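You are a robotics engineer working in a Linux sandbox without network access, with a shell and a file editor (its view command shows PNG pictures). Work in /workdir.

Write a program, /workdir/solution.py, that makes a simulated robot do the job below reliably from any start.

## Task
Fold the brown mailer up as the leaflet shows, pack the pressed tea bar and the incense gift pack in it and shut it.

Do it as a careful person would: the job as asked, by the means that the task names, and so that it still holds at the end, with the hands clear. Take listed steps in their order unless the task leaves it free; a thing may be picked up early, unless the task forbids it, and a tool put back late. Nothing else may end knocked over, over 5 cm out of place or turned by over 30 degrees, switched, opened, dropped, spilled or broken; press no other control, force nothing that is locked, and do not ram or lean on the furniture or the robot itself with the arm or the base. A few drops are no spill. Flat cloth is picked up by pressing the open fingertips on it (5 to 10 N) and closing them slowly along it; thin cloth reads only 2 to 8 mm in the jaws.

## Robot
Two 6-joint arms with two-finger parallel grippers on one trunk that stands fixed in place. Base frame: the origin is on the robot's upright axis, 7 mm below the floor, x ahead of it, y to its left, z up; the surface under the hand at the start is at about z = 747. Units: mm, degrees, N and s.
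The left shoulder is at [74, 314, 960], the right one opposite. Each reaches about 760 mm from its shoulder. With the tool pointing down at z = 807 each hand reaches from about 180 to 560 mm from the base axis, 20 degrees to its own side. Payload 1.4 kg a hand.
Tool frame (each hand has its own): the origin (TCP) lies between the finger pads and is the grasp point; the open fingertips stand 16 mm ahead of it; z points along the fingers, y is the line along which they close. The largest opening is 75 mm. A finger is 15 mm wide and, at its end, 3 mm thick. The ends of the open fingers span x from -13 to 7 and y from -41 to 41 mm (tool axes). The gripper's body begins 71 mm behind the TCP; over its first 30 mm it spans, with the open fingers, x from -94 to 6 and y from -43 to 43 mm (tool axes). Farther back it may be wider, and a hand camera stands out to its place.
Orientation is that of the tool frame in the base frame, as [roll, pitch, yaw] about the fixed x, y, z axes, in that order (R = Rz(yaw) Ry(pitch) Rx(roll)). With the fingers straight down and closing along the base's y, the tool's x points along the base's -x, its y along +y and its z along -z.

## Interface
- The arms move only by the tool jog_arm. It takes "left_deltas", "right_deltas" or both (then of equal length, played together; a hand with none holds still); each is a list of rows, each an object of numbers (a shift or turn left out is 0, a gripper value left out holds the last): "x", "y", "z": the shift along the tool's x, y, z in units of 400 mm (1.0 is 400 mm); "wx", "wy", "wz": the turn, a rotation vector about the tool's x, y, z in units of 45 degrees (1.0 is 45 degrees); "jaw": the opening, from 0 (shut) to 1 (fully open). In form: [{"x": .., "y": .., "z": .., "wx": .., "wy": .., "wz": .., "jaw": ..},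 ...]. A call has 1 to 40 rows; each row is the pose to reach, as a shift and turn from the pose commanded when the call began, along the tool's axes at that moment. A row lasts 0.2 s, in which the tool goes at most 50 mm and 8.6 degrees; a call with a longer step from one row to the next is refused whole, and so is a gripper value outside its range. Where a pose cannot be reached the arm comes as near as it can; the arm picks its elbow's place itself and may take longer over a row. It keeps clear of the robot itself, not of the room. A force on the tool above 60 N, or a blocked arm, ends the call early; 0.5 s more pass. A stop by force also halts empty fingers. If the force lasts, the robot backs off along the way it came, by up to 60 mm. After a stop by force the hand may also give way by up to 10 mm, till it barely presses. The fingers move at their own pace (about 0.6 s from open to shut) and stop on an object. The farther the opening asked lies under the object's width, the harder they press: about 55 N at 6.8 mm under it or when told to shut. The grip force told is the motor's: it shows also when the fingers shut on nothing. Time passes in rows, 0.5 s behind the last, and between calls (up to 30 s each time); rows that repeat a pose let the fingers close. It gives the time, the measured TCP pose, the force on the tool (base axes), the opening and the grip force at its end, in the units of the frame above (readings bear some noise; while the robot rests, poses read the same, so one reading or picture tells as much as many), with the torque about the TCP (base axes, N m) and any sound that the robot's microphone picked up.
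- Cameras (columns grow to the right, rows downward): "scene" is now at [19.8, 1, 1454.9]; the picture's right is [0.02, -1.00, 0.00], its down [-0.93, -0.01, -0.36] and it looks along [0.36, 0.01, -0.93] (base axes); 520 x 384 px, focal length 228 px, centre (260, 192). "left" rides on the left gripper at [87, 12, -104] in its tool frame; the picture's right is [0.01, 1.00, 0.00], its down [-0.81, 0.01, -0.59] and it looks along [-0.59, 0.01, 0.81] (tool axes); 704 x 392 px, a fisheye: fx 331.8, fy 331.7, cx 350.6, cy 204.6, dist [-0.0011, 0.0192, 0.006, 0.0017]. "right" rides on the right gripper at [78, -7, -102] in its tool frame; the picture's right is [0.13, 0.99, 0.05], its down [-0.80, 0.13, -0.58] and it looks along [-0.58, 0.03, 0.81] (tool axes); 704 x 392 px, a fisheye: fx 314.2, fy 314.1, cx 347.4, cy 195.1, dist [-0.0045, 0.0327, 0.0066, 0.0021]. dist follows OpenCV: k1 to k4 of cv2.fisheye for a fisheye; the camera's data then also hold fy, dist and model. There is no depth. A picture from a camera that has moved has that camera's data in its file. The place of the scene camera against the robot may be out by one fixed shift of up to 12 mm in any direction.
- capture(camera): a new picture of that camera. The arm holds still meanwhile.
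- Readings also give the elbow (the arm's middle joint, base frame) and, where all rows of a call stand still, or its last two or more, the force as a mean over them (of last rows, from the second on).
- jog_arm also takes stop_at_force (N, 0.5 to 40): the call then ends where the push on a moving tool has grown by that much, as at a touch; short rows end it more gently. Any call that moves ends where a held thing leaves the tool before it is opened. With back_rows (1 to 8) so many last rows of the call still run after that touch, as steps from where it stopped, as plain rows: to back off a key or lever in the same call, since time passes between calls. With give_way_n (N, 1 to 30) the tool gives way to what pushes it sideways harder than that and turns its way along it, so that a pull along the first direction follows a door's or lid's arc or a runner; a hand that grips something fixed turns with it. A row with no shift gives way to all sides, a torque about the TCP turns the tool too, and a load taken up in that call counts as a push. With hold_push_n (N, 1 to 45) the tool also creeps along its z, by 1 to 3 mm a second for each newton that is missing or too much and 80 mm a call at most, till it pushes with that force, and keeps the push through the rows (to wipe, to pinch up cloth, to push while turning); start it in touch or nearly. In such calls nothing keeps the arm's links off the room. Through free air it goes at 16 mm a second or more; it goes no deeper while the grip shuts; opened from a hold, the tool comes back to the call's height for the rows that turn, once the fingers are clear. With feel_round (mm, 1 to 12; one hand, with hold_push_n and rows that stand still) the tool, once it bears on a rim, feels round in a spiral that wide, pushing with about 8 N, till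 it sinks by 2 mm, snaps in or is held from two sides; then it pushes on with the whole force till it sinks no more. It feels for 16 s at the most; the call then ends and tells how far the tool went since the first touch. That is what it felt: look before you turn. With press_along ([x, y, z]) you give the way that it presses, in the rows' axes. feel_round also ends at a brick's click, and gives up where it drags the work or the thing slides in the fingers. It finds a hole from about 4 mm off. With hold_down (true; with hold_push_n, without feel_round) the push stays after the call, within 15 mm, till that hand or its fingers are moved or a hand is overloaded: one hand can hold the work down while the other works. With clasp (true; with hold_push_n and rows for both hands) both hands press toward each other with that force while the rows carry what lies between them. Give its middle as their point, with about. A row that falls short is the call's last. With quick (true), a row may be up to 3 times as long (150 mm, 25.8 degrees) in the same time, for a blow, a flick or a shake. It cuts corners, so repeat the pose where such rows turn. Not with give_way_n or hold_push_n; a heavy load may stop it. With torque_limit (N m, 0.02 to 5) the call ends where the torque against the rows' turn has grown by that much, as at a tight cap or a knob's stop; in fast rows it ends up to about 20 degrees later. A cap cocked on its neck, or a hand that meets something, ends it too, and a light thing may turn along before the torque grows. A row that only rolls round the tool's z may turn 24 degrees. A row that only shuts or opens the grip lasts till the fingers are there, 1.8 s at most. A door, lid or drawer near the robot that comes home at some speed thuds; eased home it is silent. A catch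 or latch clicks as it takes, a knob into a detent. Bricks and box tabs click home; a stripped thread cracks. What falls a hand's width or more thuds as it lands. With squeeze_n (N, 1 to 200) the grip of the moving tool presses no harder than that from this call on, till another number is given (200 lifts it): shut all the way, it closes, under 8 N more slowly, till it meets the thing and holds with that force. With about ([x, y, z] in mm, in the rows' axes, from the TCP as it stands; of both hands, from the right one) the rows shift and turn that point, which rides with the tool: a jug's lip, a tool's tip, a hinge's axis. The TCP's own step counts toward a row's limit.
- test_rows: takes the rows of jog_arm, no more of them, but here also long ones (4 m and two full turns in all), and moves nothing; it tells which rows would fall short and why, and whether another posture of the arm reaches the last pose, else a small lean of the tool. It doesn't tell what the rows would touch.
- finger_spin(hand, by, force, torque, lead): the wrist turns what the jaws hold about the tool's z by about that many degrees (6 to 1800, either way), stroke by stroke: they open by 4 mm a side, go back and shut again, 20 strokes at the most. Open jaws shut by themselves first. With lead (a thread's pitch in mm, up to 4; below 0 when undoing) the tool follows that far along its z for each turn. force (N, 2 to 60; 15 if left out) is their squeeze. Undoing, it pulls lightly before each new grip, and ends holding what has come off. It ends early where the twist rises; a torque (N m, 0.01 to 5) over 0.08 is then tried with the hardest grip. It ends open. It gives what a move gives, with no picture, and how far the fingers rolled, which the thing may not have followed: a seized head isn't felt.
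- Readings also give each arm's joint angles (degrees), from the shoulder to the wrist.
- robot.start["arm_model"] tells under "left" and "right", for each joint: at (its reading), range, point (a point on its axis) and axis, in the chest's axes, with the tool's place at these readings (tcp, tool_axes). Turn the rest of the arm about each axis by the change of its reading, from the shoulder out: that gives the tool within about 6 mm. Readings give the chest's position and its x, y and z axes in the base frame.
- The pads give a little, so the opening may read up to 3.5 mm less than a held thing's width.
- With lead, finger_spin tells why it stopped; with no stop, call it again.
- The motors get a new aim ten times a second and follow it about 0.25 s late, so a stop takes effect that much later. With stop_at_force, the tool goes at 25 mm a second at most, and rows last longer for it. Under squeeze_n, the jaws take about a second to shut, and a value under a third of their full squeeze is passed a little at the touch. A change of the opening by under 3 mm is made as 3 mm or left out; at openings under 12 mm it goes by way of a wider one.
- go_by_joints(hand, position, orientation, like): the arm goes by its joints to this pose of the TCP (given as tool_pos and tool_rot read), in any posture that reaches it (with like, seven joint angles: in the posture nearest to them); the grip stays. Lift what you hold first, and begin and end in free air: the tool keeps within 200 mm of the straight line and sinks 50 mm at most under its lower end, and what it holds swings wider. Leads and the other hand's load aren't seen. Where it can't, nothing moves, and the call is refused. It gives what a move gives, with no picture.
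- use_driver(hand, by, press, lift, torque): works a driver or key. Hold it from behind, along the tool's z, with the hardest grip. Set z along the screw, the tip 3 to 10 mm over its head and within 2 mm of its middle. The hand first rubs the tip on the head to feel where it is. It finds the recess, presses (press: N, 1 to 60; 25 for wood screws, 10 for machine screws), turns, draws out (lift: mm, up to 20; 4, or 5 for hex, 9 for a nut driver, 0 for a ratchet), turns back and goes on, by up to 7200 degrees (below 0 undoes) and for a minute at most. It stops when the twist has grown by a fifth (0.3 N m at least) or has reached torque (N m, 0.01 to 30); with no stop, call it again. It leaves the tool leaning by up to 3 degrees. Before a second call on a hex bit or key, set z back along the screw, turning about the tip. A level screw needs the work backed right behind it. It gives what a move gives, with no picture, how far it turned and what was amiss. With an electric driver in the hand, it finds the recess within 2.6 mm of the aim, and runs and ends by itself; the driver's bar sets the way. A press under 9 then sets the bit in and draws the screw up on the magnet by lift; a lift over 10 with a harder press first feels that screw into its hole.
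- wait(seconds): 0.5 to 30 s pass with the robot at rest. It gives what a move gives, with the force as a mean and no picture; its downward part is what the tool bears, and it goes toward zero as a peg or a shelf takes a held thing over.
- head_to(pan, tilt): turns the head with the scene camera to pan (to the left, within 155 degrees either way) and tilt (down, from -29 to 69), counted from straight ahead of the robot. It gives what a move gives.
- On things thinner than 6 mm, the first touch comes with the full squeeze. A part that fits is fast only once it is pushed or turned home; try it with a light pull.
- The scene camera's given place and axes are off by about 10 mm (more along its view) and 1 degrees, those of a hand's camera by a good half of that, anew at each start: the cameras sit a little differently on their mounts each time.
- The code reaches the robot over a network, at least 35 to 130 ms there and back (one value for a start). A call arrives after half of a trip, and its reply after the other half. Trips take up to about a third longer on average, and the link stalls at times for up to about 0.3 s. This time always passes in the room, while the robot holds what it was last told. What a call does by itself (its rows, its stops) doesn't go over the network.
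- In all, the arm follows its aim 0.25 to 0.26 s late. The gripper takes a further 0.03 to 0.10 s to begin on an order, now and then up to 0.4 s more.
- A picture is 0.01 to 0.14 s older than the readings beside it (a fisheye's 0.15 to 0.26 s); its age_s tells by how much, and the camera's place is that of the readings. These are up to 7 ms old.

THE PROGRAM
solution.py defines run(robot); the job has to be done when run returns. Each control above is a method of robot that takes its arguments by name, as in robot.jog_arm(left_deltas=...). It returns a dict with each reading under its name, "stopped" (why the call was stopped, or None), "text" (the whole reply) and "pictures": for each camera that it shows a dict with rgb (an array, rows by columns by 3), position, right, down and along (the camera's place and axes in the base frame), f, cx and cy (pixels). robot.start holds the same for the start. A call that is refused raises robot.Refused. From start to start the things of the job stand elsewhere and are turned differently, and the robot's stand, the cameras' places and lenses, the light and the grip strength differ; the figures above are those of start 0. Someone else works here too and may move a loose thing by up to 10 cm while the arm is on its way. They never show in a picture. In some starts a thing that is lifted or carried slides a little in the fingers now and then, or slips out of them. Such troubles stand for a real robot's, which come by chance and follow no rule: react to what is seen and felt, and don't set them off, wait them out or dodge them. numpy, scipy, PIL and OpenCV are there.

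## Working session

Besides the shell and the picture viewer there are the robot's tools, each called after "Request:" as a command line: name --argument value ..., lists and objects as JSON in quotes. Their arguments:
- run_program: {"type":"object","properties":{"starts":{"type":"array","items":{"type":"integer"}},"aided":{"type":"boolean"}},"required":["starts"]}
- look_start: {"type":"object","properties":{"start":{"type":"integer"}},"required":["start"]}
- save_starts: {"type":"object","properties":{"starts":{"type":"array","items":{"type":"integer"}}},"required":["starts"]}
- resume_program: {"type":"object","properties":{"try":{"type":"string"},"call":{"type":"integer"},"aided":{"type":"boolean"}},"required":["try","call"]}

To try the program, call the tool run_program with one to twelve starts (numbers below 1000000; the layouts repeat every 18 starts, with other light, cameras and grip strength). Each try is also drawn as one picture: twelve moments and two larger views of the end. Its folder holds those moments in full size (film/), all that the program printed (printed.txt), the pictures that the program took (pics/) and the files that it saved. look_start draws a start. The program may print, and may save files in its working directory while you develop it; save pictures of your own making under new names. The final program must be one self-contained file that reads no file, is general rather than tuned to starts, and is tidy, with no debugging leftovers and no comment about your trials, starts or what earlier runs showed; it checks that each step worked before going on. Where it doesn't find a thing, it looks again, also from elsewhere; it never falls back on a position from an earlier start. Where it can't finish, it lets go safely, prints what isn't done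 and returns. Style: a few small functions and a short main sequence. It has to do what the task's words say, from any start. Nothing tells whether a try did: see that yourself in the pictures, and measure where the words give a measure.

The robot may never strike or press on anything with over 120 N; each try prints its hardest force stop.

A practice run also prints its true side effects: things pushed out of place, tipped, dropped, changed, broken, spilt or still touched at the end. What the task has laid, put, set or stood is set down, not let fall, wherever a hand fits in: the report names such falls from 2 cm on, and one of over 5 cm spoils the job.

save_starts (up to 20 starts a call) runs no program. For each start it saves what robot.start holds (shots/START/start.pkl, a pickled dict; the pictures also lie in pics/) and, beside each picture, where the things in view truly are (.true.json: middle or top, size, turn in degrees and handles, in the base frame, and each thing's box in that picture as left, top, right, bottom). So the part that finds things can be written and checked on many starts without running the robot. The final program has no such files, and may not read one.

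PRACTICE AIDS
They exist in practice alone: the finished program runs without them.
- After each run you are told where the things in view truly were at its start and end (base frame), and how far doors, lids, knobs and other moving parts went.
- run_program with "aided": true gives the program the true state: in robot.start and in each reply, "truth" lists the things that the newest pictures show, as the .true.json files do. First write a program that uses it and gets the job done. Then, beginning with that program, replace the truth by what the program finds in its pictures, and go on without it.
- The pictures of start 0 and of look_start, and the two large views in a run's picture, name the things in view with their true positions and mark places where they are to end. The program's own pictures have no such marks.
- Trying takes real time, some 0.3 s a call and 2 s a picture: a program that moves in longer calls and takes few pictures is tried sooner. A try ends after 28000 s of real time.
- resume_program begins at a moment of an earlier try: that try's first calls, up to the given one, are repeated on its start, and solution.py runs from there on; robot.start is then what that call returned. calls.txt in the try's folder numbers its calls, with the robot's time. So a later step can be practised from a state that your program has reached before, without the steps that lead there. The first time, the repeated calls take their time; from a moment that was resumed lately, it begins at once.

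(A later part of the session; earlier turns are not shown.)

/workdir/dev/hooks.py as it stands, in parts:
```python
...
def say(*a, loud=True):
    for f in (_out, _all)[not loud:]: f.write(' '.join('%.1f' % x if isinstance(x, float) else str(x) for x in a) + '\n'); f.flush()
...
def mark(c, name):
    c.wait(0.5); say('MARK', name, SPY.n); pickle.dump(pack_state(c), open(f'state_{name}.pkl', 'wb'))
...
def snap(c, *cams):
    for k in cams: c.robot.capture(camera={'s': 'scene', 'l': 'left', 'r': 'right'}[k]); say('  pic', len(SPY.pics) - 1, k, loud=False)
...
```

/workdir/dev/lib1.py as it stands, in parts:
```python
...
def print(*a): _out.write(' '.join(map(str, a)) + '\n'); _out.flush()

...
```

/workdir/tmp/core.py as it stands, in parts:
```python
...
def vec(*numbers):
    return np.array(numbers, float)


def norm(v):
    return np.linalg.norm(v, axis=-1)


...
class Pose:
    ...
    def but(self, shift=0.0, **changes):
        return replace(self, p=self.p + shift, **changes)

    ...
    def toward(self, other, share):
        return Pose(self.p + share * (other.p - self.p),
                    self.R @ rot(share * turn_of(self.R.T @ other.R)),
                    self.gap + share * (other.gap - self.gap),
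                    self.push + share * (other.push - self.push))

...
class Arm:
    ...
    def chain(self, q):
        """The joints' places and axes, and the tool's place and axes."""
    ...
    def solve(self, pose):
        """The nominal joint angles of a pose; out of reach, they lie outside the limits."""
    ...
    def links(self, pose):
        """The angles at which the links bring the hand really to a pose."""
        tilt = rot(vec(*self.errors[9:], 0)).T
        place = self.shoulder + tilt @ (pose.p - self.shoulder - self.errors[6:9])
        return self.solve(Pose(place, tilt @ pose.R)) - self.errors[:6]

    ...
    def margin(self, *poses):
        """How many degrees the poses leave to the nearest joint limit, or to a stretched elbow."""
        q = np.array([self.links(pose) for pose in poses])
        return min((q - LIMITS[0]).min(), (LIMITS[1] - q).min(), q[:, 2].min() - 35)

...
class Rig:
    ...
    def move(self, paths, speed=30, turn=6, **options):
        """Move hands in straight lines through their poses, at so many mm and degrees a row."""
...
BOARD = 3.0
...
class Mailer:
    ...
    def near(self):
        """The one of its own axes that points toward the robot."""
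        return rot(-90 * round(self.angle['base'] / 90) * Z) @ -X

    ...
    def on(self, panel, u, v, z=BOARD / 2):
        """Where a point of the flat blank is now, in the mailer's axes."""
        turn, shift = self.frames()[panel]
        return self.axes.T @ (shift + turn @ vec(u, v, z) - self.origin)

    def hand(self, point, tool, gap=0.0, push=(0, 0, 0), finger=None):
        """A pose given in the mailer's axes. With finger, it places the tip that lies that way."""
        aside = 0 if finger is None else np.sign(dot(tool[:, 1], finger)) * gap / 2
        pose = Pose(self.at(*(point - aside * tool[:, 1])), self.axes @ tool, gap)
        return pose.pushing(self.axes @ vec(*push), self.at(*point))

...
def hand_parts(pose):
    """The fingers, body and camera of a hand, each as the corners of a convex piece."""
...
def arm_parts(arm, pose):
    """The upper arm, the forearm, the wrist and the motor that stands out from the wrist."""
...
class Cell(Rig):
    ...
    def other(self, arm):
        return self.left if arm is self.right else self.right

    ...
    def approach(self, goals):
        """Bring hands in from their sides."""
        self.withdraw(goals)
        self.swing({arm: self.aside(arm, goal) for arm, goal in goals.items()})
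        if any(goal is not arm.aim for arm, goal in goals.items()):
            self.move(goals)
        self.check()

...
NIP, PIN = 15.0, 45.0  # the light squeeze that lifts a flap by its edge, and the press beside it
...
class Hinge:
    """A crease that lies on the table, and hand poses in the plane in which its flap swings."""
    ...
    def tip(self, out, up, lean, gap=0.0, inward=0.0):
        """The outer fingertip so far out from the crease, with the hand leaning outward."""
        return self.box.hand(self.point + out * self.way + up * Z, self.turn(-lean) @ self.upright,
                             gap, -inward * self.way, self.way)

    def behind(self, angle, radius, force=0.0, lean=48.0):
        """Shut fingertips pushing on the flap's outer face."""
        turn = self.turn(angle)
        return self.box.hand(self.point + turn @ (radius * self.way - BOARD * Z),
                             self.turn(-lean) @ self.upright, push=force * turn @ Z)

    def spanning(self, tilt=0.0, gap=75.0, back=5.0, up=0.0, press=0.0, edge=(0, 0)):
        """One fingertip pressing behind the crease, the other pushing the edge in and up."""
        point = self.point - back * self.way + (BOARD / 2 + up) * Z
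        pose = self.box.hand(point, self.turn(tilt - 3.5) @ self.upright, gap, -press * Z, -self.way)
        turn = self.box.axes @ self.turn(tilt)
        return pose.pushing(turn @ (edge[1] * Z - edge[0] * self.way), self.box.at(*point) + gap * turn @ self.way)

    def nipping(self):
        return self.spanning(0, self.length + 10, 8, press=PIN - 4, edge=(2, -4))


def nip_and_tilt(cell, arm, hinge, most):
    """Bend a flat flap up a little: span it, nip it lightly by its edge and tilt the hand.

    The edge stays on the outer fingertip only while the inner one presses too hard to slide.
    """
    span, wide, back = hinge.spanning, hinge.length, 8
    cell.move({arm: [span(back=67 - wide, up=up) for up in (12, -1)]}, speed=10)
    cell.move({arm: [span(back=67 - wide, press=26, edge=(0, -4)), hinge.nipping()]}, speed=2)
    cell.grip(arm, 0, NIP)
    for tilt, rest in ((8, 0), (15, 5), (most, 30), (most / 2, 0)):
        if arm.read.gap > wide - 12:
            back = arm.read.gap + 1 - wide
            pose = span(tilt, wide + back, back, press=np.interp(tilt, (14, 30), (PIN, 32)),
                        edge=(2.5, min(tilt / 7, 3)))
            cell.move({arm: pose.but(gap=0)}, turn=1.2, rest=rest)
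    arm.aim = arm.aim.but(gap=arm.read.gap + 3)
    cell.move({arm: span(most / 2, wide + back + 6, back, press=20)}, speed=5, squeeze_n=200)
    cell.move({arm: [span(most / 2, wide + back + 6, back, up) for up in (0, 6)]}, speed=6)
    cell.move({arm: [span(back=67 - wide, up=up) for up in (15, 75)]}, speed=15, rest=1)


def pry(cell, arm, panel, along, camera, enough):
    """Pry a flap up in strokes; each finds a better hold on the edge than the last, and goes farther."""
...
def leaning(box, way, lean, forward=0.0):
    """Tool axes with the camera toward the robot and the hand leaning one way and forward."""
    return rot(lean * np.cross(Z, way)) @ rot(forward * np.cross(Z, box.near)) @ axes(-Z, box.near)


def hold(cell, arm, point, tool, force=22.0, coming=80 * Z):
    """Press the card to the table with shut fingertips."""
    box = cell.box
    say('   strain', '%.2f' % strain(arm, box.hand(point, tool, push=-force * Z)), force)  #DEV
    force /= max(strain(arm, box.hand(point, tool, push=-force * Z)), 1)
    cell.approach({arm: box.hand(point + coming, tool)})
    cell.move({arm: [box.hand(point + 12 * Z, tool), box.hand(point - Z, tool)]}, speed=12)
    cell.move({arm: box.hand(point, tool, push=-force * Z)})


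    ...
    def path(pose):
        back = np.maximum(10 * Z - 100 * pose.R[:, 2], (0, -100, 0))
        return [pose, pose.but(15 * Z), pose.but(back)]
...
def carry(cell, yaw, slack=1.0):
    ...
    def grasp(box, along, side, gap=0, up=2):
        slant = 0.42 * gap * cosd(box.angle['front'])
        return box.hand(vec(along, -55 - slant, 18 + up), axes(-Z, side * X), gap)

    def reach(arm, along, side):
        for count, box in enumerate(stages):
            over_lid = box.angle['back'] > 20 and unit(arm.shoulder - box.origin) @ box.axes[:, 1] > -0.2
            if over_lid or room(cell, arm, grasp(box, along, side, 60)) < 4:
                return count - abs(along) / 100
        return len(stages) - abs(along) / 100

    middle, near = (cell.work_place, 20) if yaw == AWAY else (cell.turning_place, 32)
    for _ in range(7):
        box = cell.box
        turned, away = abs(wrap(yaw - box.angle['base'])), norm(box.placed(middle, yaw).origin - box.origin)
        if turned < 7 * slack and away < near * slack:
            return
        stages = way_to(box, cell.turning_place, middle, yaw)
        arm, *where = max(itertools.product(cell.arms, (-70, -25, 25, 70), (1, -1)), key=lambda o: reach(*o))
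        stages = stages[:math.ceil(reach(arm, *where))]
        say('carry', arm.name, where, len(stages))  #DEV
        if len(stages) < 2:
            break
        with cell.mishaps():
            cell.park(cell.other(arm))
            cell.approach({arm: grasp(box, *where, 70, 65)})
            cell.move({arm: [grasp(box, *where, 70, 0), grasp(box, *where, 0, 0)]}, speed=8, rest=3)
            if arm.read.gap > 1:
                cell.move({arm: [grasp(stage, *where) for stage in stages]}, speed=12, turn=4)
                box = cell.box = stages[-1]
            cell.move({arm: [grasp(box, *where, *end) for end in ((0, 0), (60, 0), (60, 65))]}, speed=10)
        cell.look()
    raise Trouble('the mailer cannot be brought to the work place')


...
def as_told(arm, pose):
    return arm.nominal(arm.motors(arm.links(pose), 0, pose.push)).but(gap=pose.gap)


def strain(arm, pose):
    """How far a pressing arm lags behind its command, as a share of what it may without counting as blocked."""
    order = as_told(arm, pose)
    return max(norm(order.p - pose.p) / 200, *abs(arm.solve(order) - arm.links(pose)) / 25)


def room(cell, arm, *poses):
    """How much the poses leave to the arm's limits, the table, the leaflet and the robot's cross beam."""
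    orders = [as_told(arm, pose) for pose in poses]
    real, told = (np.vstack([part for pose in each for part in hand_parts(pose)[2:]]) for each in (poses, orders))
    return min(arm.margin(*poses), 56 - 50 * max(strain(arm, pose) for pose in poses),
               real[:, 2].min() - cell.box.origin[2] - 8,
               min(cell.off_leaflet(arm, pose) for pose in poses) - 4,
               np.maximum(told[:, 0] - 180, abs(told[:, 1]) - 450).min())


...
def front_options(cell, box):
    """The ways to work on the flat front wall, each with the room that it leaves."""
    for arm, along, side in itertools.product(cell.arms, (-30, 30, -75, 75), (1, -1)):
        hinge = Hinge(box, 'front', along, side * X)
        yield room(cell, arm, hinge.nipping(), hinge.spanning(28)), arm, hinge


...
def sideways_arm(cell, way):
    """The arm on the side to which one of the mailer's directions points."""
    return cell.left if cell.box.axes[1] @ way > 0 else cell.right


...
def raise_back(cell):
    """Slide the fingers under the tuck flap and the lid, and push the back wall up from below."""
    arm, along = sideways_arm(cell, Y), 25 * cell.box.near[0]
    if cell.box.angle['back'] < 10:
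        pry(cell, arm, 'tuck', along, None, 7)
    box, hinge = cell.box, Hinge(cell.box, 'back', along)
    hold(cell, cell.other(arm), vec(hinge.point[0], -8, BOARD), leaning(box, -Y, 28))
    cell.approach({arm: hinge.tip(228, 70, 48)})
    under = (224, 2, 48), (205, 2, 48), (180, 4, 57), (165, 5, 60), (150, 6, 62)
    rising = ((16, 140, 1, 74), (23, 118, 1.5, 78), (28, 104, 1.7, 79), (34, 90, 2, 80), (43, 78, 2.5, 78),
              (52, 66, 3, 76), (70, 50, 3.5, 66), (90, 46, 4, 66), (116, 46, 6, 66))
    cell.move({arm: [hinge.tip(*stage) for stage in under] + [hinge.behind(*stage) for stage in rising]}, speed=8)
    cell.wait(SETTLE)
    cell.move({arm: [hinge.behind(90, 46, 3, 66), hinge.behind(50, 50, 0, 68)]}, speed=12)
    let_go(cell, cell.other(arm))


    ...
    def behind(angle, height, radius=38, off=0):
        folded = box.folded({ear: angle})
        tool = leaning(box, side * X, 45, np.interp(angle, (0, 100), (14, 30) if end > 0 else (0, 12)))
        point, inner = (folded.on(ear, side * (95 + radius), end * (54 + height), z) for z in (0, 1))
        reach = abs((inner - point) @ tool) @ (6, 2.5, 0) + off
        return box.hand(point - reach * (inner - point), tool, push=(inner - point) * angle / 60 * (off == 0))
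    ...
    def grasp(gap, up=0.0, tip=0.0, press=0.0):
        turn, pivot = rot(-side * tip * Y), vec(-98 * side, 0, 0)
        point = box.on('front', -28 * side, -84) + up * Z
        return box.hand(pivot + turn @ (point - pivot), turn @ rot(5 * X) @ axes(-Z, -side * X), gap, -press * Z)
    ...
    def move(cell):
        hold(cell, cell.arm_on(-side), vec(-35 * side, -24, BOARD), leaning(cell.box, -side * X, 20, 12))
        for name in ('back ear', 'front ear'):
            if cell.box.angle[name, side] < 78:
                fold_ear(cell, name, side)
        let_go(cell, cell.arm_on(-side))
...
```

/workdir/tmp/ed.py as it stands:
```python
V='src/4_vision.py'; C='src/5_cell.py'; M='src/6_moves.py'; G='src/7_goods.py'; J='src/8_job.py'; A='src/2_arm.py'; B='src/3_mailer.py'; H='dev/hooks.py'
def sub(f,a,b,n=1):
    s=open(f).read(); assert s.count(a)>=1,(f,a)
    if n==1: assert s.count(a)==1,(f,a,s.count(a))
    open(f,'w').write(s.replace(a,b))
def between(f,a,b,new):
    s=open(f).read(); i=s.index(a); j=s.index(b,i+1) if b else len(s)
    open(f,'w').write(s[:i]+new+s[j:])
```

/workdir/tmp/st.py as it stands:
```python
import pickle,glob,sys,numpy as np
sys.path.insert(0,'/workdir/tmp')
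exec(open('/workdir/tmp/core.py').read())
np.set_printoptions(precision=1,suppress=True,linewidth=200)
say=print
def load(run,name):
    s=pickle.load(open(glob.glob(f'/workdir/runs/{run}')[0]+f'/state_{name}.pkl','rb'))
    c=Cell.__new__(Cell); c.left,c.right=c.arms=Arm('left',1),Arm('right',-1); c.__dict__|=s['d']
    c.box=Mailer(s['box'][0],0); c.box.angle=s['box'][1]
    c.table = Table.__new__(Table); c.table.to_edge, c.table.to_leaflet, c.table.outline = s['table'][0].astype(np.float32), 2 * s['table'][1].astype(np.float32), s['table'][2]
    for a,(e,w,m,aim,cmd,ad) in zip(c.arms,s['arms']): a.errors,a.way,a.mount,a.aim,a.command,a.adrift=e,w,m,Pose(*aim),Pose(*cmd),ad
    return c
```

```bash
cd /workdir && cat > oe <<'E'
#!/bin/bash
for d in runs/$1_*; do echo $d $(grep -h "packed at" $d/out.txt | tr -s ' '); grep -h "END\|Error\|Trouble\|NO EST" $d/out.txt | cut -c1-160; done
E
chmod +x oe; ./oe 070; grep -n -A60 "== pack the incense" runs/070_start36/out.txt | cut -c1-190 | head -50
```

```text
runs/070_start36 packed at [15.1 27.3 0. ] packed at [200.5 -22.9 0. ] packed at [200.6 -25.2 0. ] packed at [201.1 -26.3 0. ] packed at [200.8 -27.7 0. ] packed at [200.8 -30.7 0. ] packed at [201.1 -32. 0. ]
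    raise Trouble(f'the {name} is not in the mailer')
<run_path>.Trouble: the incense gift pack is not in the mailer
END 612 | true F=89 B=89 Tk=8 Rfe=90 Rbe=90 Ro=90 Rt=90 Ri=90 Lfe=90 Lbe=90 Lo=90 Lt=90 Li=89
runs/070_start37 packed at [-20.2 32.4 0. ] packed at [ 21.3 -15.6 0. ]
END 612 | true F=89 B=91 Lid=91 Tk=88 Rfe=90 Rbe=90 Ro=90 Rt=90 Ri=89 Rw=92 Lfe=90 Lbe=90 Lo=90 Lt=95 Li=86 Lw=88
runs/070_start38 packed at [17.5 25.9 0. ] packed at [-19.7 -17.1 0. ]
END 652 | true F=89 B=91 Lid=91 Tk=88 Rfe=90 Rbe=90 Ro=90 Rt=90 Ri=89 Rw=89 Lfe=90 Lbe=90 Lo=90 Lt=92 Li=87 Lw=89
runs/070_start39 packed at [-19.3 31. 0. ] packed at [ 11.4 -15. 0. ]
END 636 | true F=89 B=91 Lid=91 Tk=88 Rfe=90 Rbe=90 Ro=90 Rt=90 Ri=89 Rw=89 Lfe=90 Lbe=90 Lo=90 Lt=95 Li=85 Lw=90
runs/070_start40 packed at [-17.6 19.1 0. ] packed at [ 19.3 -14.6 0. ]
END 722 | true F=89 B=91 Lid=91 Tk=88 Rfe=90 Rbe=90 Ro=90 Rt=92 Ri=87 Rw=89 Lfe=90 Lbe=90 Lo=90 Lt=95 Li=85 Lw=90
runs/070_start41 packed at [-18.5 30.6 0. ] packed at [ 15.1 -12.1 0. ]
END 601 | true F=89 B=91 Lid=91 Tk=88 Rfe=90 Rbe=90 Ro=90 Rt=91 Ri=88 Rw=89 Lfe=90 Lbe=90 Lo=90 Lt=92 Li=87 Lw=89
runs/070_start42 packed at [-21.5 30.8 0. ] packed at [ 17.7 -12.2 0. ]
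END 642 | true F=89 B=91 Lid=91 Tk=88 Rfe=90 Rbe=90 Ro=90 Rt=90 Ri=89 Rw=89 Lfe=90 Lbe=90 Lo=90 Lt=90 Li=90 Lw=89
runs/070_start43 packed at [-21. 26.5 0. ] packed at [ 12.4 -11.9 0. ]
END 670 | true F=89 B=91 Lid=91 Tk=88 Rfe=90 Rbe=90 Ro=90 Rt=91 Ri=88 Rw=90 Lfe=90 Lbe=90 Lo=90 Lt=90 Li=89 Lw=88
runs/070_start44 packed at [-16.5 29. 0. ] packed at [ 12.5 -17. 0. ]
END 640 | true F=89 B=91 Lid=91 Tk=88 Rfe=90 Rbe=90 Ro=90 Rt=90 Ri=90 Rw=89 Lfe=90 Lbe=90 Lo=90 Lt=93 Li=86 Lw=89
runs/070_start45 packed at [17. 29.3 0. ] packed at [-18.8 -13.9 0. ]
END 597 | true F=89 B=91 Lid=91 Tk=88 Rfe=90 Rbe=90 Ro=90 Rt=91 Ri=88 Rw=89 Lfe=90 Lbe=90 Lo=90 Lt=95 Li=86 Lw=88
99:== pack the incense gift pack t 1034.2
100-pick incense gift pack right Good(middle=array([ 385.1, -412.4,  746.3]), way=array([-1., -0., -0.]), length=99.85369110107422, width=12.13282585144043) 0 49.6
101-   closer Good(middle=array([ 387.1, -412.5,  746.3]), way=array([-1.,  0.,  0.]), length=107.70657348632812, width=26.979827880859375)
102-   gap 34.4
103-   closer Good(middle=array([ 386.9, -409.3,  746.3]), way=array([-1.,  0.,  0.]), length=108.17826843261719, width=26.67000961303711)
104-> lay_in incense gift pack right @500
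105-   gap 34.4
106-502 r[197.6 -24.8  93.7] F[ 0 -1 -1] g21.1/0 | I(357, -204, 755, 87, 0) stopped in row 3 (right hand): the held thing left the tool; the commanded pose is now the measured one
107-   gap 8.1
108-MISHAP the incense gift pack is not in the hand
109-  look 514 pics 137 (893, [0, 0, 0]) [393.2  -3.3] -93 err [1.2 0.7] 0.0 Rfe=7 Lfe=8 Lbe=-10 | true 
110-packed at [200.5 -22.9   0. ]
111-pick incense gift pack right Good(middle=array([ 359.8, -202.3,  746.3]), way=array([-0.1, -1. , -0. ]), length=102.09566497802734, width=15.395907402038574) 0 55.8
112-   closer Good(middle=array([ 359.6, -203. ,  746.3]), way=array([0., 1., 0.]), length=106.95348358154297, width=28.464242935180664)
113-   gap 34.4
114-   closer Good(middle=array([ 356.1, -220.3,  746.3]), way=array([0., 1., 0.]), length=71.06376647949219, width=27.293081283569336)
115-MISHAP the incense gift pack is not held by its middle
116-  look 533 pics 144 (894, [0, 0, 0]) [393.2  -3.3] -93 err [1.2 0.7] 0.1 Rfe=8 Lfe=8 Lbe=-10 | true 
117-packed at [200.6 -25.2   0. ]
118-pick incense gift pack right Good(middle=array([ 357.3, -202.8,  746.3]), way=array([-0., -1., -0.]), length=102.83540344238281, width=16.228153228759766) 0 55.6
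119-   closer Good(middle=array([ 357.6, -202.4,  746.3]), way=array([0., 1., 0.]), length=107.50926971435547, width=28.015499114990234)
120-   gap 34.4
121-   closer Good(middle=array([ 354.2, -219.3,  746.3]), way=array([0., 1., 0.]), length=73.55950164794922, width=27.495758056640625)
122-MISHAP the incense gift pack is not held by its middle
123-  look 552 pics 151 (890, [0, 0, 0]) [393.1  -3.2] -93 err [1.1 0.8] 0.1 Rfe=8 Lfe=8 Lbe=-10 | true 
124-packed at [201.1 -26.3   0. ]
125-pick incense gift pack right Good(middle=array([ 356.1, -202.8,  746.3]), way=array([-0., -1., -0.]), length=100.74789428710938, width=16.42876625061035) 0 55.8
126-   closer Good(middle=array([ 355.5, -203. ,  746.3]), way=array([0., 1., 0.]), length=107.07221221923828, width=27.385231018066406)
127-   gap 34.4
128-   closer Good(middle=array([ 352.2, -219.7,  746.3]), way=array([0., 1., 0.]), length=72.13773345947266, width=27.463472366333008)
129-MISHAP the incense gift pack is not held by its middle
130-  look 571 pics 158 (891, [0, 0, 0]) [393.2  -3.1] -93 err [1.2 0.9] 0.1 Rfe=8 Lfe=8 Lbe=-9 | true 
131-packed at [200.8 -27.7   0. ]
132-pick incense gift pack right Good(middle=array([ 355.2, -202.5,  746.3]), way=array([-0.1, -1. , -0. ]), length=101.9541244506836, width=16.170974731445312) 0 55.8
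133-   closer Good(middle=array([ 354.6, -202.8,  746.3]), way=array([0., 1., 0.]), length=107.5652084350586, width=28.033754348754883)
134-   gap 34.4
135-   closer Good(middle=array([ 350.1, -219.6,  746.3]), way=array([0., 1., 0.]), length=72.25507354736328, width=27.45854949951172)
136-MISHAP the incense gift pack is not held by its middle
137-  look 590 pics 165 (886, [0, 0, 0]) [393.2  -3.2] -93 err [1.2 0.8] 0.1 Rfe=8 Lfe=8 Lbe=-9 | true 
138-packed at [200.8 -30.7   0. ]
139-pick incense gift pack right Good(middle=array([ 352.9, -202.6,  746.3]), way=array([-0.1, -1. , -0. ]), length=102.51942443847656, width=17.18905258178711) 0 55.7
140-   closer Good(middle=array([ 351.6, -202.8,  746.3]), way=array([0.1, 1. , 0. ]), length=106.8861083984375, width=27.330589294433594)
141-   gap 34.4
142-   closer Good(middle=array([ 348.9, -219.7,  746.3]), way=array([0., 1., 0.]), length=72.2078628540039, width=27.46568489074707)
143-MISHAP the incense gift pack is not held by its middle
144-  look 609 pics 172 (886, [0, 0, 0]) [393.1  -3.1] -93 err [1.1 0.9] 0.1 Rfe=8 Lfe=8 Lbe=-9 | true 
145-packed at [201.1 -32.    0. ]
146-Traceback (most recent call last):
147-  File "solution.py", line 2034, in run
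148-    trial(c)
```

```bash
cd /workdir && cat m.py; python3 - <<'E'
import pickle
P=pickle.load(open('runs/070_start36/log.pkl','rb'))[0]
print([(i,p[0],p[1]) for i,p in enumerate(P) if 130<=i<147])
E
python3 m.py 070_start36 "[135,136,142,143]" 2 1
```

```text
import sys,glob,pickle,cv2,numpy as np,os
# montage of logged pictures: m.py [run] [indices] [cols] [scale]
if os.path.exists('tmp/a.png'): os.remove('tmp/a.png')
d=sorted(glob.glob('runs/*'),key=os.path.getmtime)[-1] if sys.argv[1]=='-' else glob.glob('runs/%s*'%sys.argv[1])[0]
L=pickle.load(open(d+'/log.pkl','rb'))[0]
idx=eval(sys.argv[2]) if len(sys.argv)>2 and sys.argv[2]!='-' else range(len(L))
cols=int(sys.argv[3]) if len(sys.argv)>3 else 2
sc=float(sys.argv[4]) if len(sys.argv)>4 else 1
ims=[]
for i in idx:
    if i>=len(L): continue
    n,c,p=L[i];a=p['rgb'][:,:,::-1]
    a=cv2.resize(a[90:247,119:401],(704,392),interpolation=cv2.INTER_CUBIC) if c=='scene' else a[::-1,::-1].copy()
    a=cv2.resize(a,None,fx=sc,fy=sc,interpolation=cv2.INTER_AREA if sc<1 else cv2.INTER_CUBIC)
    cv2.putText(a,f'{i} {c} #{n}',(5,20),0,.6,(0,255,255),2);ims.append(a)
while len(ims)%cols: ims.append(ims[0]*0)
cv2.imwrite('tmp/a.png',np.vstack([np.hstack(ims[i:i+cols]) for i in range(0,len(ims),cols)]))
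print(d,len(L))
[(130, 486, 'left'), (131, 487, 'right'), (132, 490, 'scene'), (133, 494, 'scene'), (134, 496, 'right'), (135, 499, 'right'), (136, 504, 'scene'), (137, 512, 'scene'), (138, 513, 'left'), (139, 514, 'right'), (140, 517, 'scene'), (141, 520, 'scene'), (142, 522, 'right'), (143, 525, 'right'), (144, 531, 'scene'), (145, 532, 'left'), (146, 533, 'right')]
runs/070_start36 176
```

View /workdir/tmp/a.png

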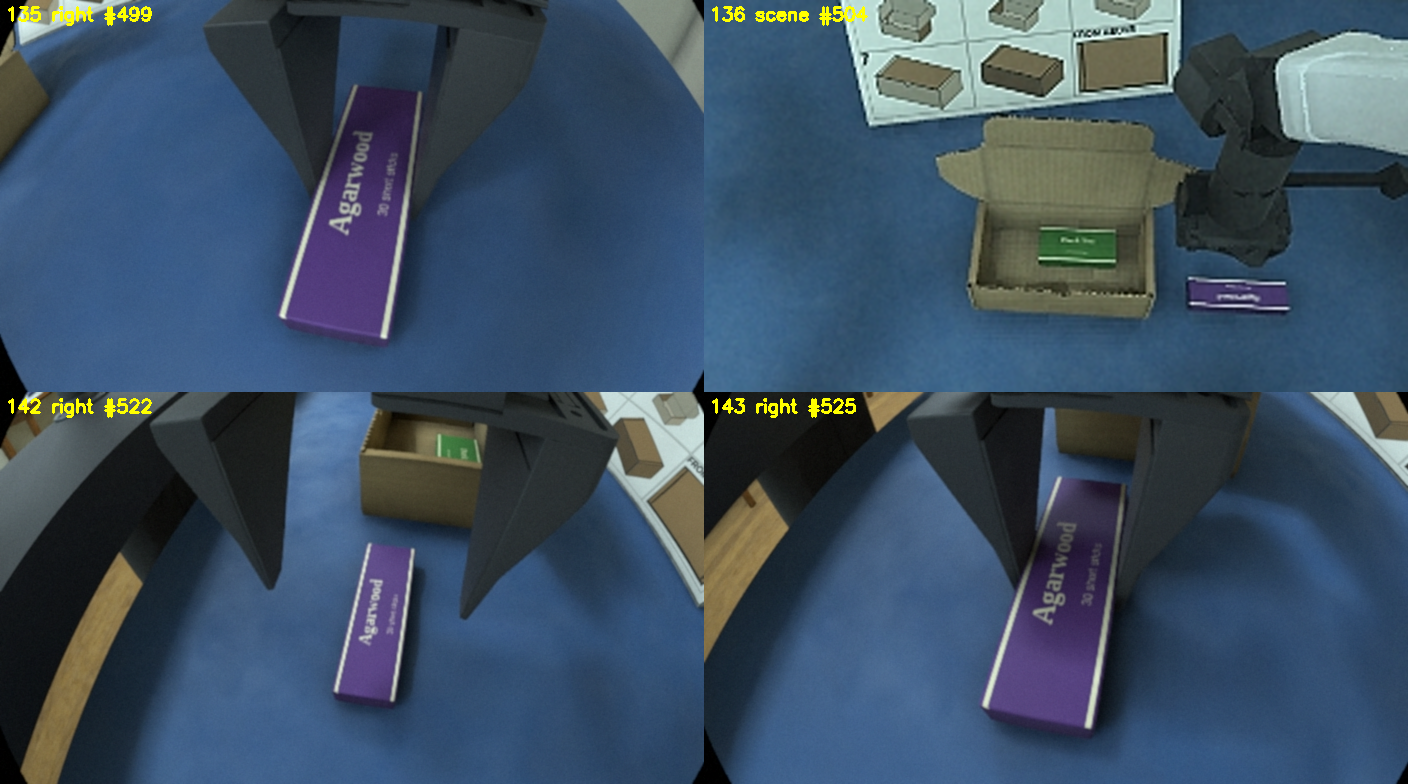

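```bash
cd /workdir && for s in 38 40 42; do echo == $s; grep -n -B5 -A2 "MISHAP" runs/070_start$s/out.txt | cut -c1-200; done
```

```text
== 38
39-MARK side 178
40-> raise_back @178
41-  glance 450 [-0.7 -0.3  0. ] -178.8 ('Tk', 7, 9)
42-   strain 0.55 22.0
43-200 r[ 25.4 253.3   1. ] F[ 0 -1 -1] g0.0/0 | Tk=10 Lid=2 B=2 M(389, 34, 751, -179, 1) stopped in row 23 (right hand): the force on the tool passed its limit at 60 N (the readings are from after th
44:MISHAP stopped in row 23 (right hand): the force on the tool passed its limit at 60 N (the readings are from after the stop); the commanded pose is now the measured one
45-  look 211 pics 60 (754, [0, 0, 0]) [389.6  43.2] -179 err [-0.4  4.2] -0.2  | true F=76 Tk=9
46-> raise_back @211
== 40
67-  look 367 pics 96 (752, [0, 0, 0]) [389.7   6.6] -89 err [ 3.7 -1.4] -0.6 Rfe=6 Lfe=4 | true F=83 Ro=52
68-> press_ears -1 @369
69-  glance 329 [ 5.3 -1.   0. ] -89.4 ('F', 85, 89) ('B', 83, 83)
70-> bend_side 1 @379
71-> roll_side 1 @386
72:MISHAP the side wall is not rolled in
73-  look 406 pics 103 (755, [0, 13, 0]) [405.5 107.9] -92 err [ 4.5 -2.1] -0.4 Rfe=6 | true F=70 B=69
74-carry left [-25, -1] 4
--
85-> raise_side -1 @465
86-  MISSING 470 396 pic 120
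87-  look 482 pics 121 (751, [0, 0, 0]) [388.8 -25.6] -93 err [ 2.8 -2.6] -0.3 Rfe=7 Lbe=-4 | true F=88 Lfe=92 Lbe=85 Lo=50 Lt=2
88-carry left [-25, -1] 2
89-  MISSING 487 5528 pic 124
90:MISHAP the mailer has moved
91-  look 496 pics 125 (719, [0, 0, 0]) [ 423.7 -194.4] -81 err [ 2.7 -3.4] -0.4 Rfe=7 Lbe=-4 | true Lo=47
92-carry right [-25, 1] 6
== 42
4-MARK cal 41
5-== make room for it t 73.7
6-pick incense gift pack left Good(middle=array([486. , 215.7, 739.4]), way=array([-0.9, -0.4, -0. ]), length=113.71846008300781, width=29.676218032836914) 0 34.5
7-   closer Good(middle=array([486.3, 216.2, 739.4]), way=array([0.9, 0.4, 0. ]), length=120.61393737792969, width=31.84964370727539)
8-   gap 0.0
9:MISHAP the incense gift pack is not in the hand
10-pick incense gift pack left Good(middle=array([547.9, 216.2, 739.4]), way=array([-0.9, -0.4, -0. ]), length=113.48672485351562, width=29.329971313476562) 15 34.0
11-   closer Good(middle=array([546.8, 219.2, 739.4]), way=array([0.9, 0.4, 0. ]), length=120.03539276123047, width=34.91410446166992)
--
20-== fold up the front and back walls t 132.0
21-pry right [-75.  -54.    1.5] [1. 0. 0.] 4.4
22-  glance 410 [1.5 0.8 0. ] 108.9 ('F', 4, 4)
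23-  glance 407 [1.8 0.5 0. ] 108.8 ('F', 12, 14)
24-120 r[-72.1 -92.   26.9] F[-2  0  4] g54.0/7 | F=44 M(421, -35, 744, 109, 0) stopped in row 40 (right hand): the arm was blocked (hand on something outside); the commanded pose is now the measured 
25:MISHAP stopped in row 40 (right hand): the arm was blocked (hand on something outside); the commanded pose is now the measured one
26-  look 132 pics 36 (725, [0, 0, 0]) [417.1 -95.1] 105 err [ 6.1 -2.1] 0.1  | true F=23
27-> raise_front @132
```

```bash
cd /workdir && ./a 070_start38 190 203 | cut -c1-160; ./a 070_start38 211 225 | cut -c1-160; echo; ./a 070_start40 369 400 | cut -c1-160; ./a 070_start40 482 488 | cut -c1-160; echo; ./a 070_start42 112 122 | cut -c1-160
```

```text
190 r[26. 241.2 75.7] F[0 0 -2] g74.5/0 | 
 glance 450 [-0.7 -0.3 0. ] -178.8 ('Tk', 7, 9)
 strain 0.55 22.0
193 l[21.5 -201.4 80.5] F[0 -1 1] g0.0/42 | 
194 l[24.6 -8.7 82.5] F[3 -1 1] g0.0/42 | 
196 l[26.1 -8.4 2.5] F[0 0 3] g0.0/42 | F=77
197 l[25.7 -12.3 -1.4] F[0 1 22] g0.0/42 | 
198 r[24.8 282.2 71.5] F[0 0 0] g0.0/42 | 
200 r[25.4 253.3 1. ] F[0 -1 -1] g0.0/0 | Tk=10 Lid=2 B=2 M(389, 34, 751, -179, 1) stopped in row 23 (right hand): the force on the tool passed its limit at 60 
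MISHAP stopped in row 23 (right hand): the force on the tool passed its limit at 60 N (the readings are from after the stop); the commanded pose is now the meas
201 l[25.4 -5.4 5.7] F[0 0 -1] g8.0/0 | F=76 M(389, 35, 750, -179, 0)
202 l[27.8 -29.2 68. ] F[1 1 -1] g8.0/0 | M(389, 35, 750, -179, 1)
203 r[24.9 253.1 4.6] F[-1 0 -1] g7.8/0 | M(390, 39, 751, -179, 1)
212 r[25.8 246. 74.2] F[1 1 0] g75.0/0 | 
214 r[26.3 242. 0.8] F[0 0 3] g75.0/0 | 
215 r[31. 243.1 -7. ] F[-1 0 38] g65.2/12 | 
216 r[38.3 241. -5.4] F[0 1 40] g65.0/11 | Tk=9
217 r[39.5 240.8 -1.2] F[2 4 41] g64.2/13 | Tk=18
218 r[38.7 240.5 3. ] F[2 5 40] g63.5/10 | Tk=26
219 r[35. 237.9 18.7] F[2 4 31] g60.5/15 | Tk=47
220 r[35. 237.9 18.7] F[2 4 31] g60.5/15 | 
221 r[36.5 240.5 3. ] F[0 1 38] g62.2/19 | Tk=27
222 r[33.9 243. 9.3] F[-1 -1 18] g67.2/0 | Tk=25
223 r[30.8 242. 15.8] F[0 0 -1] g67.8/0 | 
224 r[25.3 240.6 75.2] F[0 0 -1] g74.8/0 | 
 glance 441 [-0.3 0.3 0. ] -179.3 ('Tk', 24, 25)
 strain 0.56 22.0

370 l[-168. 7. 101.5] F[1 -1 1] g60.1/0 | 
372 l[-78.2 7.5 70. ] F[0 1 1] g60.1/0 | 
373 l[-78.8 8.2 61.9] F[0 -2 5] g59.8/0 | B=65 M(387, 8, 745, -89, 0)
374 l[-80.1 7.5 56.6] F[-1 1 9] g44.7/0 | B=78 M(392, 9, 745, -89, 0)
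375 l[-80.9 6.9 52.9] F[-2 -1 16] g30.9/0 | F=88 B=84
376 l[-79.6 7. 55.3] F[0 2 13] g31.2/0 | 
377 l[-79.6 7.3 55. ] F[-1 4 13] g31.2/0 | F=89 B=83
 glance 329 [5.3 -1. 0. ] -89.4 ('F', 85, 89) ('B', 83, 83)
> bend_side 1 @379
380 r[111. -9.5 86.8] F[1 0 -2] g0.0/45 | Ro=84 Rbe=88
381 r[113.1 -13.6 71. ] F[2 2 1] g34.6/0 | Rt=5.8 Ri=3.8 Ro=90 Rbe=90
382 r[108.1 -18. 61.4] F[5 -2 2] g34.3/0 | Rt=11.0 Ri=6.6 Lfe=99 Lbe=89 Rfe=92 Rbe=91 M(389, 12, 745, -91, 0)
383 r[101.1 -22.5 52. ] F[6 -4 8] g37.4/0 | Rt=3.9 Ri=1.4 Lfe=118 Lbe=103 F=92 B=86 M(384, 23, 745, -93, 0)
384 r[116.5 -46.2 10.9] F[1 0 6] g34.6/0 | Lfe=124 Lbe=105 Ro=68 Rt=1.1 Rbe=86 B=87 M(385, 27, 745, -92, 0)
385 | 
386 l[-80.1 -5.2 50.1] F[-1 0 15] g25.2/0 | Lfe=124 Lbe=99 B=88
> roll_side 1 @386
387 r[100.5 -15.4 33.6] F[3 -1 -3] g50.2/0 | Lfe=132 Ro=90 Lbe=93 Rbe=90 M(394, 33, 745, -87, 0)
388 r[98.2 -6.5 34.9] F[7 -2 2] g46.8/0 | Lfe=138 Rt=9.0 Lbe=96 Ri=4.9 M(399, 38, 745, -83, 0)
389 r[90.4 -6.9 26. ] F[3 -2 3] g39.0/0 | Rfe=90 Lfe=150 Rt=7.0 Lbe=105 F=83 B=92 Lid=-2 M(400, 53, 745, -85, 0)
390 r[91.7 -9.2 20.6] F[5 -3 4] g28.9/0 | Lfe=148 Ro=90 Rt=8.8 F=80 Ri=8.9
391 r[92.7 -10.1 15.8] F[1 0 2] g24.7/0 | Rt=6.7 Ri=5.9
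392 r[92.8 -9.2 21.2] F[-1 1 -1] g0.0/45 | Ro=88 Rt=2.6 Ri=1.5
393 r[95.4 -8.4 18.6] F[3 -1 2] g0.0/44 | F=79 Ri=3.0
394 r[94.1 -11.2 20.3] F[-2 2 -2] g0.0/44 | Ro=80 Ri=1.7
395 r[97.2 -7.7 20. ] F[2 -1 1] g0.0/45 | Lfe=147 Ro=85 Rt=5.7 Ri=5.5
396 r[94.1 -10.1 20.9] F[-2 0 0] g0.0/45 | Ro=80 Rt=2.5 F=79 Ri=1.9
397 r[98.1 -7.8 19. ] F[3 -2 1] g0.0/44 | Ro=85 Rt=5.0 Ri=4.6
MISHAP the side wall is not rolled in
398 l[-74.6 -17.7 57.2] F[0 0 -1] g30.9/0 | Ro=82 Rt=3.9 Lfe=143 F=71 Ri=3.5 Rbe=86 Lbe=86 B=70 Lid=-1 M(395, 61, 745, -84, 0)
399 l[-112.5 -14.1 114.5] F[1 0 -1] g33.8/0 | Rt=2.3 Ri=2.2 Ro=62 Rbe=85 Lfe=92 B=69 M(400, 103, 745, -90, 0)
400 r[93.7 -5.7 21.8] F[0 -1 -1] g8.1/0 | Ro=60 Rw=-1 M(402, 108, 745, -91, 0)
483 r[269. 47.6 155.1] F[0 -1 -1] g74.9/0 | 
484 r[380.6 -117.2 216.3] F[1 2 1] g74.9/0 | 
485 l[-195.4 -63.2 83.2] F[0 2 0] g69.9/0 | Lo=50 M(386, -26, 745, -92, 0)
486 l[-27.8 -55. 81.4] F[-3 -3 0] g69.9/0 | Lo=48 M(421, -190, 745, -81, 0)
 MISSING 487 5528 pic 124
MISHAP the mailer has moved
488 l[-24.4 -52.9 84.1] F[0 0 -1] g74.9/0 | M(421, -191, 745, -81, 0)

112 r[-75.4 -77.8 77.6] F[0 -4 0] g75.2/0 | 
 glance 407 [1.8 0.5 0. ] 108.8 ('F', 12, 14)
115 r[-75.2 -83.2 2.9] F[-1 -1 5] g74.8/0 | 
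116 r[-79.6 -79.4 -11.6] F[1 4 40] g70.0/0 | 
117 r[-73.9 -72. -10.2] F[0 2 41] g58.4/15 | M(422, -36, 744, 109, 0)
118 r[-75.4 -74.5 -6.6] F[1 -3 41] g58.0/12 | F=22
119 r[-75.1 -74.7 -2.9] F[1 -6 38] g57.6/10 | F=29
120 r[-72.1 -92. 26.9] F[-2 0 4] g54.0/7 | F=44 M(421, -35, 744, 109, 0) stopped in row 40 (right hand): the arm was blocked (hand on something outside); the co
MISHAP stopped in row 40 (right hand): the arm was blocked (hand on something outside); the commanded pose is now the measured one
121 l[472.5 25.4 223.1] F[0 0 0] g75.2/0 | F=44
122 l[472.5 25.4 223.1] F[0 1 -1] g75.2/0 | 
```

```bash
cd /workdir && cat > tmp/q1.py <<'E'
exec(open('tmp/st.py').read())
for run in ('070_start38','070_start41','070_start44'):
  c=load(run,'side'); box=c.box
  arm, along = sideways_arm(c, Y), 25 * box.near[0]
  hinge=Hinge(box,'back',along); print(run,arm.name,box.origin,box.angle['base'])
  under = (224, 2, 48), (205, 2, 48), (180, 4, 57), (165, 5, 60), (150, 6, 62)
  rising = ((16, 140, 1, 74), (23, 118, 1.5, 78), (28, 104, 1.7, 79), (34, 90, 2, 80), (43, 78, 2.5, 78),(52, 66, 3, 76), (70, 50, 3.5, 66))
  P=[hinge.tip(*s) for s in under] + [hinge.behind(*s) for s in rising]
  P.insert(5,P[4].toward(P[5],.5))
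  for p in P[3:9] if run[-2:]!='38' else P:
    q=arm.links(p); pl,sp,tip,tool=arm.chain(q)
    J=np.r_[np.cross(sp,tip-pl).T/1000,sp.T]
    W=np.linalg.inv(J.T)*np.array([.35,1.1,.85,.08,.08,.08])
    print(q,[round(part[:,2].min()-box.origin[2]) for part in hand_parts(p)+arm_parts(arm,p)[2:]], norm(abs(W[:3]).sum(1)).round())
E
python3 tmp/q1.py; grep -n "aside\|^.*I(" runs/070_start38/all.txt | head -5 | cut -c1-200; sed -n 195,204p runs/070_start38/calls.txt | cut -c1-200
```

```text
070_start38 right [389.7  37.8 751. ] -178.79865284572955
[-11.8  47.9 105.1  40.9  44.1 -21.8] [4, 1, 22, 62, 57, 92, 72] 9.0
[ -8.8  46.7 107.5  36.7  43.4 -17.5] [4, 1, 22, 62, 57, 92, 76] 9.0
[ -7.6  50.5 106.6  36.1  34.5 -18.6] [6, 3, 10, 45, 44, 72, 52] 9.0
[ -6.   51.4 107.2  33.6  31.2 -17. ] [6, 4, 7, 40, 40, 65, 46] 10.0
[ -4.1  51.6 108.3  29.9  28.9 -13.9] [8, 5, 4, 36, 37, 60, 45] 10.0
[ -4.2  52.7 106.9  33.5  23.1 -17. ] [22, 20, 10, 38, 41, 58, 38] 10.0
[ -4.1  54.2 105.1  38.4  17.3 -21.2] [37, 32, 15, 39, 45, 54, 28] 11.0
[ -0.4  52.8 109.3  25.3  12.5 -10.4] [45, 34, 17, 38, 45, 50, 37] 13.0
[  2.2  51.  114.    9.7  11.4   2.5] [48, 36, 18, 38, 46, 49, 53] 12.0
[  4.8  50.3 118.8  -9.2  11.   17.6] [49, 36, 19, 38, 46, 48, 65] 11.0
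[  7.8  48.5 121.4 -18.7  14.   26.7] [53, 42, 25, 45, 53, 57, 83] 10.0
[ 10.6  47.8 122.2 -23.6  17.2  31.9] [52, 44, 27, 49, 56, 63, 92] 9.0
[ 15.8  43.2 120.2 -13.1  28.2  30.1] [47, 45, 38, 67, 70, 89, 115] 9.0
070_start41 right [382.7  27.9 729.8] 180.98883739558516
[ -7.9  54.9 106.6  33.4  30.1 -16.3] [6, 4, 7, 40, 40, 65, 43] 10.0
[ -5.9  55.1 107.7  29.9  27.7 -13.4] [8, 5, 4, 36, 37, 60, 41] 10.0
[ -6.1  56.4 105.9  34.4  22.  -17.1] [22, 20, 10, 38, 41, 58, 33] 11.0
[ -5.9  58.2 103.6  40.6  16.3 -22.4] [37, 32, 15, 39, 45, 54, 21] 12.0
[ -2.2  57.1 107.1  29.9  11.3 -13.5] [45, 34, 17, 38, 45, 50, 28] 14.0
[  0.5  55.2 111.8  15.2   9.9  -1.2] [48, 36, 18, 38, 46, 49, 44] 14.0
070_start44 right [357.9  39.  728.4] -179.48658873148992
[ -6.5  50.3 117.7  24.8  30.8 -13.9] [6, 4, 7, 40, 40, 65, 47] 9.0
[ -4.3  50.7 118.8  20.4  28.5 -10.4] [8, 5, 4, 36, 37, 60, 46] 9.0
[ -4.5  51.7 117.5  24.   22.6 -13.4] [22, 20, 10, 38, 41, 58, 39] 10.0
[ -4.3  53.2 115.7  28.8  16.8 -17.5] [37, 32, 15, 39, 45, 54, 29] 12.0
[ -0.1  52.  120.3  12.5  12.   -4.1] [45, 34, 17, 38, 45, 50, 43] 13.0
[  2.8  50.9 125.2  -6.   11.2  11. ] [48, 36, 18, 38, 46, 49, 58] 12.0
41:> put_aside pressed tea bar left 0 @53
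43:aside [388. 408. 758.] [-1.  0.  0.]
60:71 r[179.7 286.4   5.4] F[-1  1  0] g34.8/9 | I(315, -363, 757, -124, 0)
63:73 r[177.  286.9  29.4] F[-1  1 -1] g34.8/9 | I(317, -363, 781, -124, 0)
64:> put_aside incense gift pack right 0 @73
195 389.5 s capture
196 391.7 s jog_arm
197 393.1 s jog_arm
198 395.4 s jog_arm
199 395.4 s capture
200 400.6 s jog_arm
201 402.1 s jog_arm
202 403.9 s jog_arm
203 405.5 s jog_arm
204 407.2 s jog_arm
```

```bash
cd /workdir && for d in runs/069_* runs/070_*; do echo $d $(grep -h "'Tk'" $d/out.txt | sed 's/.*Tk.,//') $(grep -A14 "> raise_back" $d/all.txt >/dev/null; awk '/> raise_back/{f=1} /> overfold_back/{f=0} f' $d/all.txt | grep -o "Lid=[-0-9]*" | tr '\n' ' '); done; cat > tmp/q1.py <<'E'
exec(open('tmp/st.py').read())
for run in sorted(glob.glob('runs/070_*')+glob.glob('runs/069_*')):
  c=load(run[5:],'room'); box=c.box
  space, arm, hinge = max(front_options(c, box), key=lambda option: min(option[0], 20))
  if space<4: continue
  most=30 + np.clip(arm.margin(hinge.spanning(32)), -6, 2)
  P=[hinge.nipping()]+[hinge.spanning(t,58,-1,press=np.interp(t,(14,30),(PIN,32)),edge=(2.5,min(t/7,3))) for t in (8,15,22,most)]
  print(run, round(space), [round(strain(arm,p),2) for p in P], arm.solve(as_told(arm,P[-1]))-arm.links(P[-1]), norm(as_told(arm,P[-1]).p-P[-1].p).round())
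E
python3 tmp/q1.py
```

```text
runs/069_start30 9, 10) Lid=-3 Lid=-1 Lid=5 Lid=-4 Lid=-1 Lid=4
runs/069_start33 5, 6) 20, 21) Lid=-2 Lid=-1 Lid=5 Lid=-2 Lid=-1
runs/069_start34 5, 6) 19, 20) Lid=-2 Lid=-1 Lid=5 Lid=-3 Lid=-1 Lid=5
runs/069_start48 8, 10) Lid=5 Lid=0
runs/069_start51 5, 6) 21, 22) Lid=-2 Lid=-1 Lid=4 Lid=-5 Lid=-1
runs/069_start52 17, 19) Lid=-1 Lid=0 Lid=5 Lid=-3 Lid=-1
runs/070_start36 8, 9) Lid=6 Lid=1
runs/070_start37 8, 10) Lid=5 Lid=1
runs/070_start38 7, 9) 24, 25) Lid=2 Lid=0 Lid=4 Lid=-5 Lid=-1
runs/070_start39 8, 9) Lid=7 Lid=0 Lid=-4 Lid=-1
runs/070_start40 8, 9) Lid=7 Lid=1 Lid=-6 Lid=-4 Lid=-1
runs/070_start41 7, 9) Lid=5 Lid=1
runs/070_start42 7, 10) 24, 26) Lid=4 Lid=-8 Lid=-1
runs/070_start43 8, 9) Lid=7 Lid=1
runs/070_start44 7, 9) 24, 26) Lid=3 Lid=-8 Lid=-1
runs/070_start45 8, 10) Lid=6 Lid=1
runs/069_start30 21 [np.float64(0.69), np.float64(0.52), np.float64(0.46), np.float64(0.47), np.float64(0.64)] [  0.8   6.9   3.5  -5.5 -16.    5.1] 96.0
runs/069_start34 17 [np.float64(0.78), np.float64(0.59), np.float64(0.5), np.float64(0.66), np.float64(0.92)] [ -0.2   7.5   2.1 -22.9  -5.   -5. ] 115.0
runs/069_start48 21 [np.float64(0.69), np.float64(0.52), np.float64(0.47), np.float64(0.47), np.float64(0.64)] [  0.8   6.9   3.5  -5.5 -16.    5.1] 97.0
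runs/069_start52 17 [np.float64(0.78), np.float64(0.59), np.float64(0.49), np.float64(0.65), np.float64(0.91)] [ -0.2   7.5   2.2 -22.8  -4.9  -5. ] 113.0
runs/070_start37 28 [np.float64(0.57), np.float64(0.53), np.float64(0.53), np.float64(0.58), np.float64(0.67)] [  1.    7.9   3.  -16.7 -10.6   5. ] 108.0
runs/070_start38 24 [np.float64(0.64), np.float64(0.66), np.float64(0.7), np.float64(0.69), np.float64(0.68)] [-0.9  8.8  4.9  2.1 16.4 -5.1] 137.0
runs/070_start40 18 [np.float64(0.77), np.float64(0.64), np.float64(0.69), np.float64(0.69), np.float64(0.7)] [-0.8  8.6  4.8  2.7 16.6 -5.1] 139.0
runs/070_start41 22 [np.float64(0.68), np.float64(0.68), np.float64(0.69), np.float64(0.64), np.float64(0.64)] [  1.1   9.2   4.2  -8.  -16.    5.2] 123.0
runs/070_start42 4 [np.float64(0.88), np.float64(0.98), np.float64(1.1), np.float64(1.14), np.float64(1.2)] [ 0.1 10.6  7.1 23.   7.4 -5.1] 240.0
runs/070_start43 9 [np.float64(0.55), np.float64(0.53), np.float64(0.65), np.float64(0.7), np.float64(0.8)] [ -1.    8.    2.7 -19.9  10.2  -5.3] 110.0
runs/070_start44 21 [np.float64(0.57), np.float64(0.56), np.float64(0.56), np.float64(0.51), np.float64(0.58)] [ -1.1   8.5   3.6 -10.9  14.6  -5.2] 100.0
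runs/070_start45 22 [np.float64(0.68), np.float64(0.73), np.float64(0.8), np.float64(0.79), np.float64(0.79)] [-0.7  9.2  5.5  9.3 16.5 -5.4] 158.0
```

```bash
cd /workdir && cat > tmp/e1.py <<'E'
import sys; sys.path.insert(0,'tmp')
from ed import *
between(M, "    under = (224, 2, 48)", "    cell.move({arm: [hinge.tip(*stage) for stage in under]", '''    under = (224, 2, 48), (205, 2, 48), (180, 5, 56), (154, 9, 61)
    rising = ((14, 151, 1, 70), (27, 147, 1.2, 77), (33, 127, 1.5, 80), (37, 103, 1.8, 80), (43, 80, 2.5, 78),
              (52, 66, 3, 76), (70, 50, 3.5, 66), (90, 46, 4, 66), (116, 46, 6, 66))
''')
sub(M, '''    say('   strain', '%.2f' % strain(arm, box.hand(point, tool, push=-force * Z)), force)  #DEV
    force /= max(strain(arm, box.hand(point, tool, push=-force * Z)), 1)
''','')
sub(M, "    cell.move({arm: box.hand(point, tool, push=-force * Z)})", "    cell.move({arm: eased(arm, box.hand(point, tool, push=-force * Z))})")
sub(M, "cell.move({arm: pose.but(gap=0)}, turn=1.2, rest=rest)", "cell.move({arm: eased(arm, pose).but(gap=0)}, turn=1.2, rest=rest)")
sub(M, "def room(cell, arm, *poses):", '''def eased(arm, pose):
    return pose.but(push=pose.push * min(1.04 / strain(arm, pose), 1))


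def room(cell, arm, *poses):''')
sub(M, "            cell.approach({arm: grasp(box, *where, 70, 65)})", "            cell.approach({arm: grasp(box, *where, 70, over)})")
sub(M, "for end in ((0, 0), (60, 0), (60, 65))]", "for end in ((0, 0), (60, 0), (60, over))]")
sub(M, "    for _ in range(7):\n        box = cell.box\n", "    over = max(65, *(cell.box.on(('inner', side), 224 * side, 0)[2] + 5 for side in (1, -1)))\n    for _ in range(7):\n        box = cell.box\n")
E
python3 tmp/e1.py; cat > dev/t19.py <<'E'
def trial(cell):
    arm, along = sideways_arm(cell, Y), 25 * cell.box.near[0]
    if cell.box.angle['tuck'] < 5:
        pry(cell, arm, 'tuck', along, None, 6)
        hold(cell, cell.other(arm), vec(along, -8, BOARD), leaning(cell.box, -Y, 28)); mark(cell, 'held')
        cell.approach({arm: Hinge(cell.box, 'back', along).tip(228, 70, 48)})
    box, hinge = cell.box, Hinge(cell.box, 'back', along)
    SPY.verbose = 1
    under = (224, 2, 48), (205, 2, 48), (180, 5, 56), (154, 9, 61)
    rising = ((14, 151, 1, 70), (27, 147, 1.2, 77), (33, 127, 1.5, 80), (37, 103, 1.8, 80), (43, 80, 2.5, 78),
              (52, 66, 3, 76), (70, 50, 3.5, 66), (90, 46, 4, 66), (116, 46, 6, 66))
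    for pose in [hinge.tip(*s) for s in under] + [hinge.behind(*s) for s in rising]:
        cell.move({arm: pose}, speed=8); snap(cell, 's')
E
./mk t19 067_start34 held
```

```text
resume 067_start34 223
```

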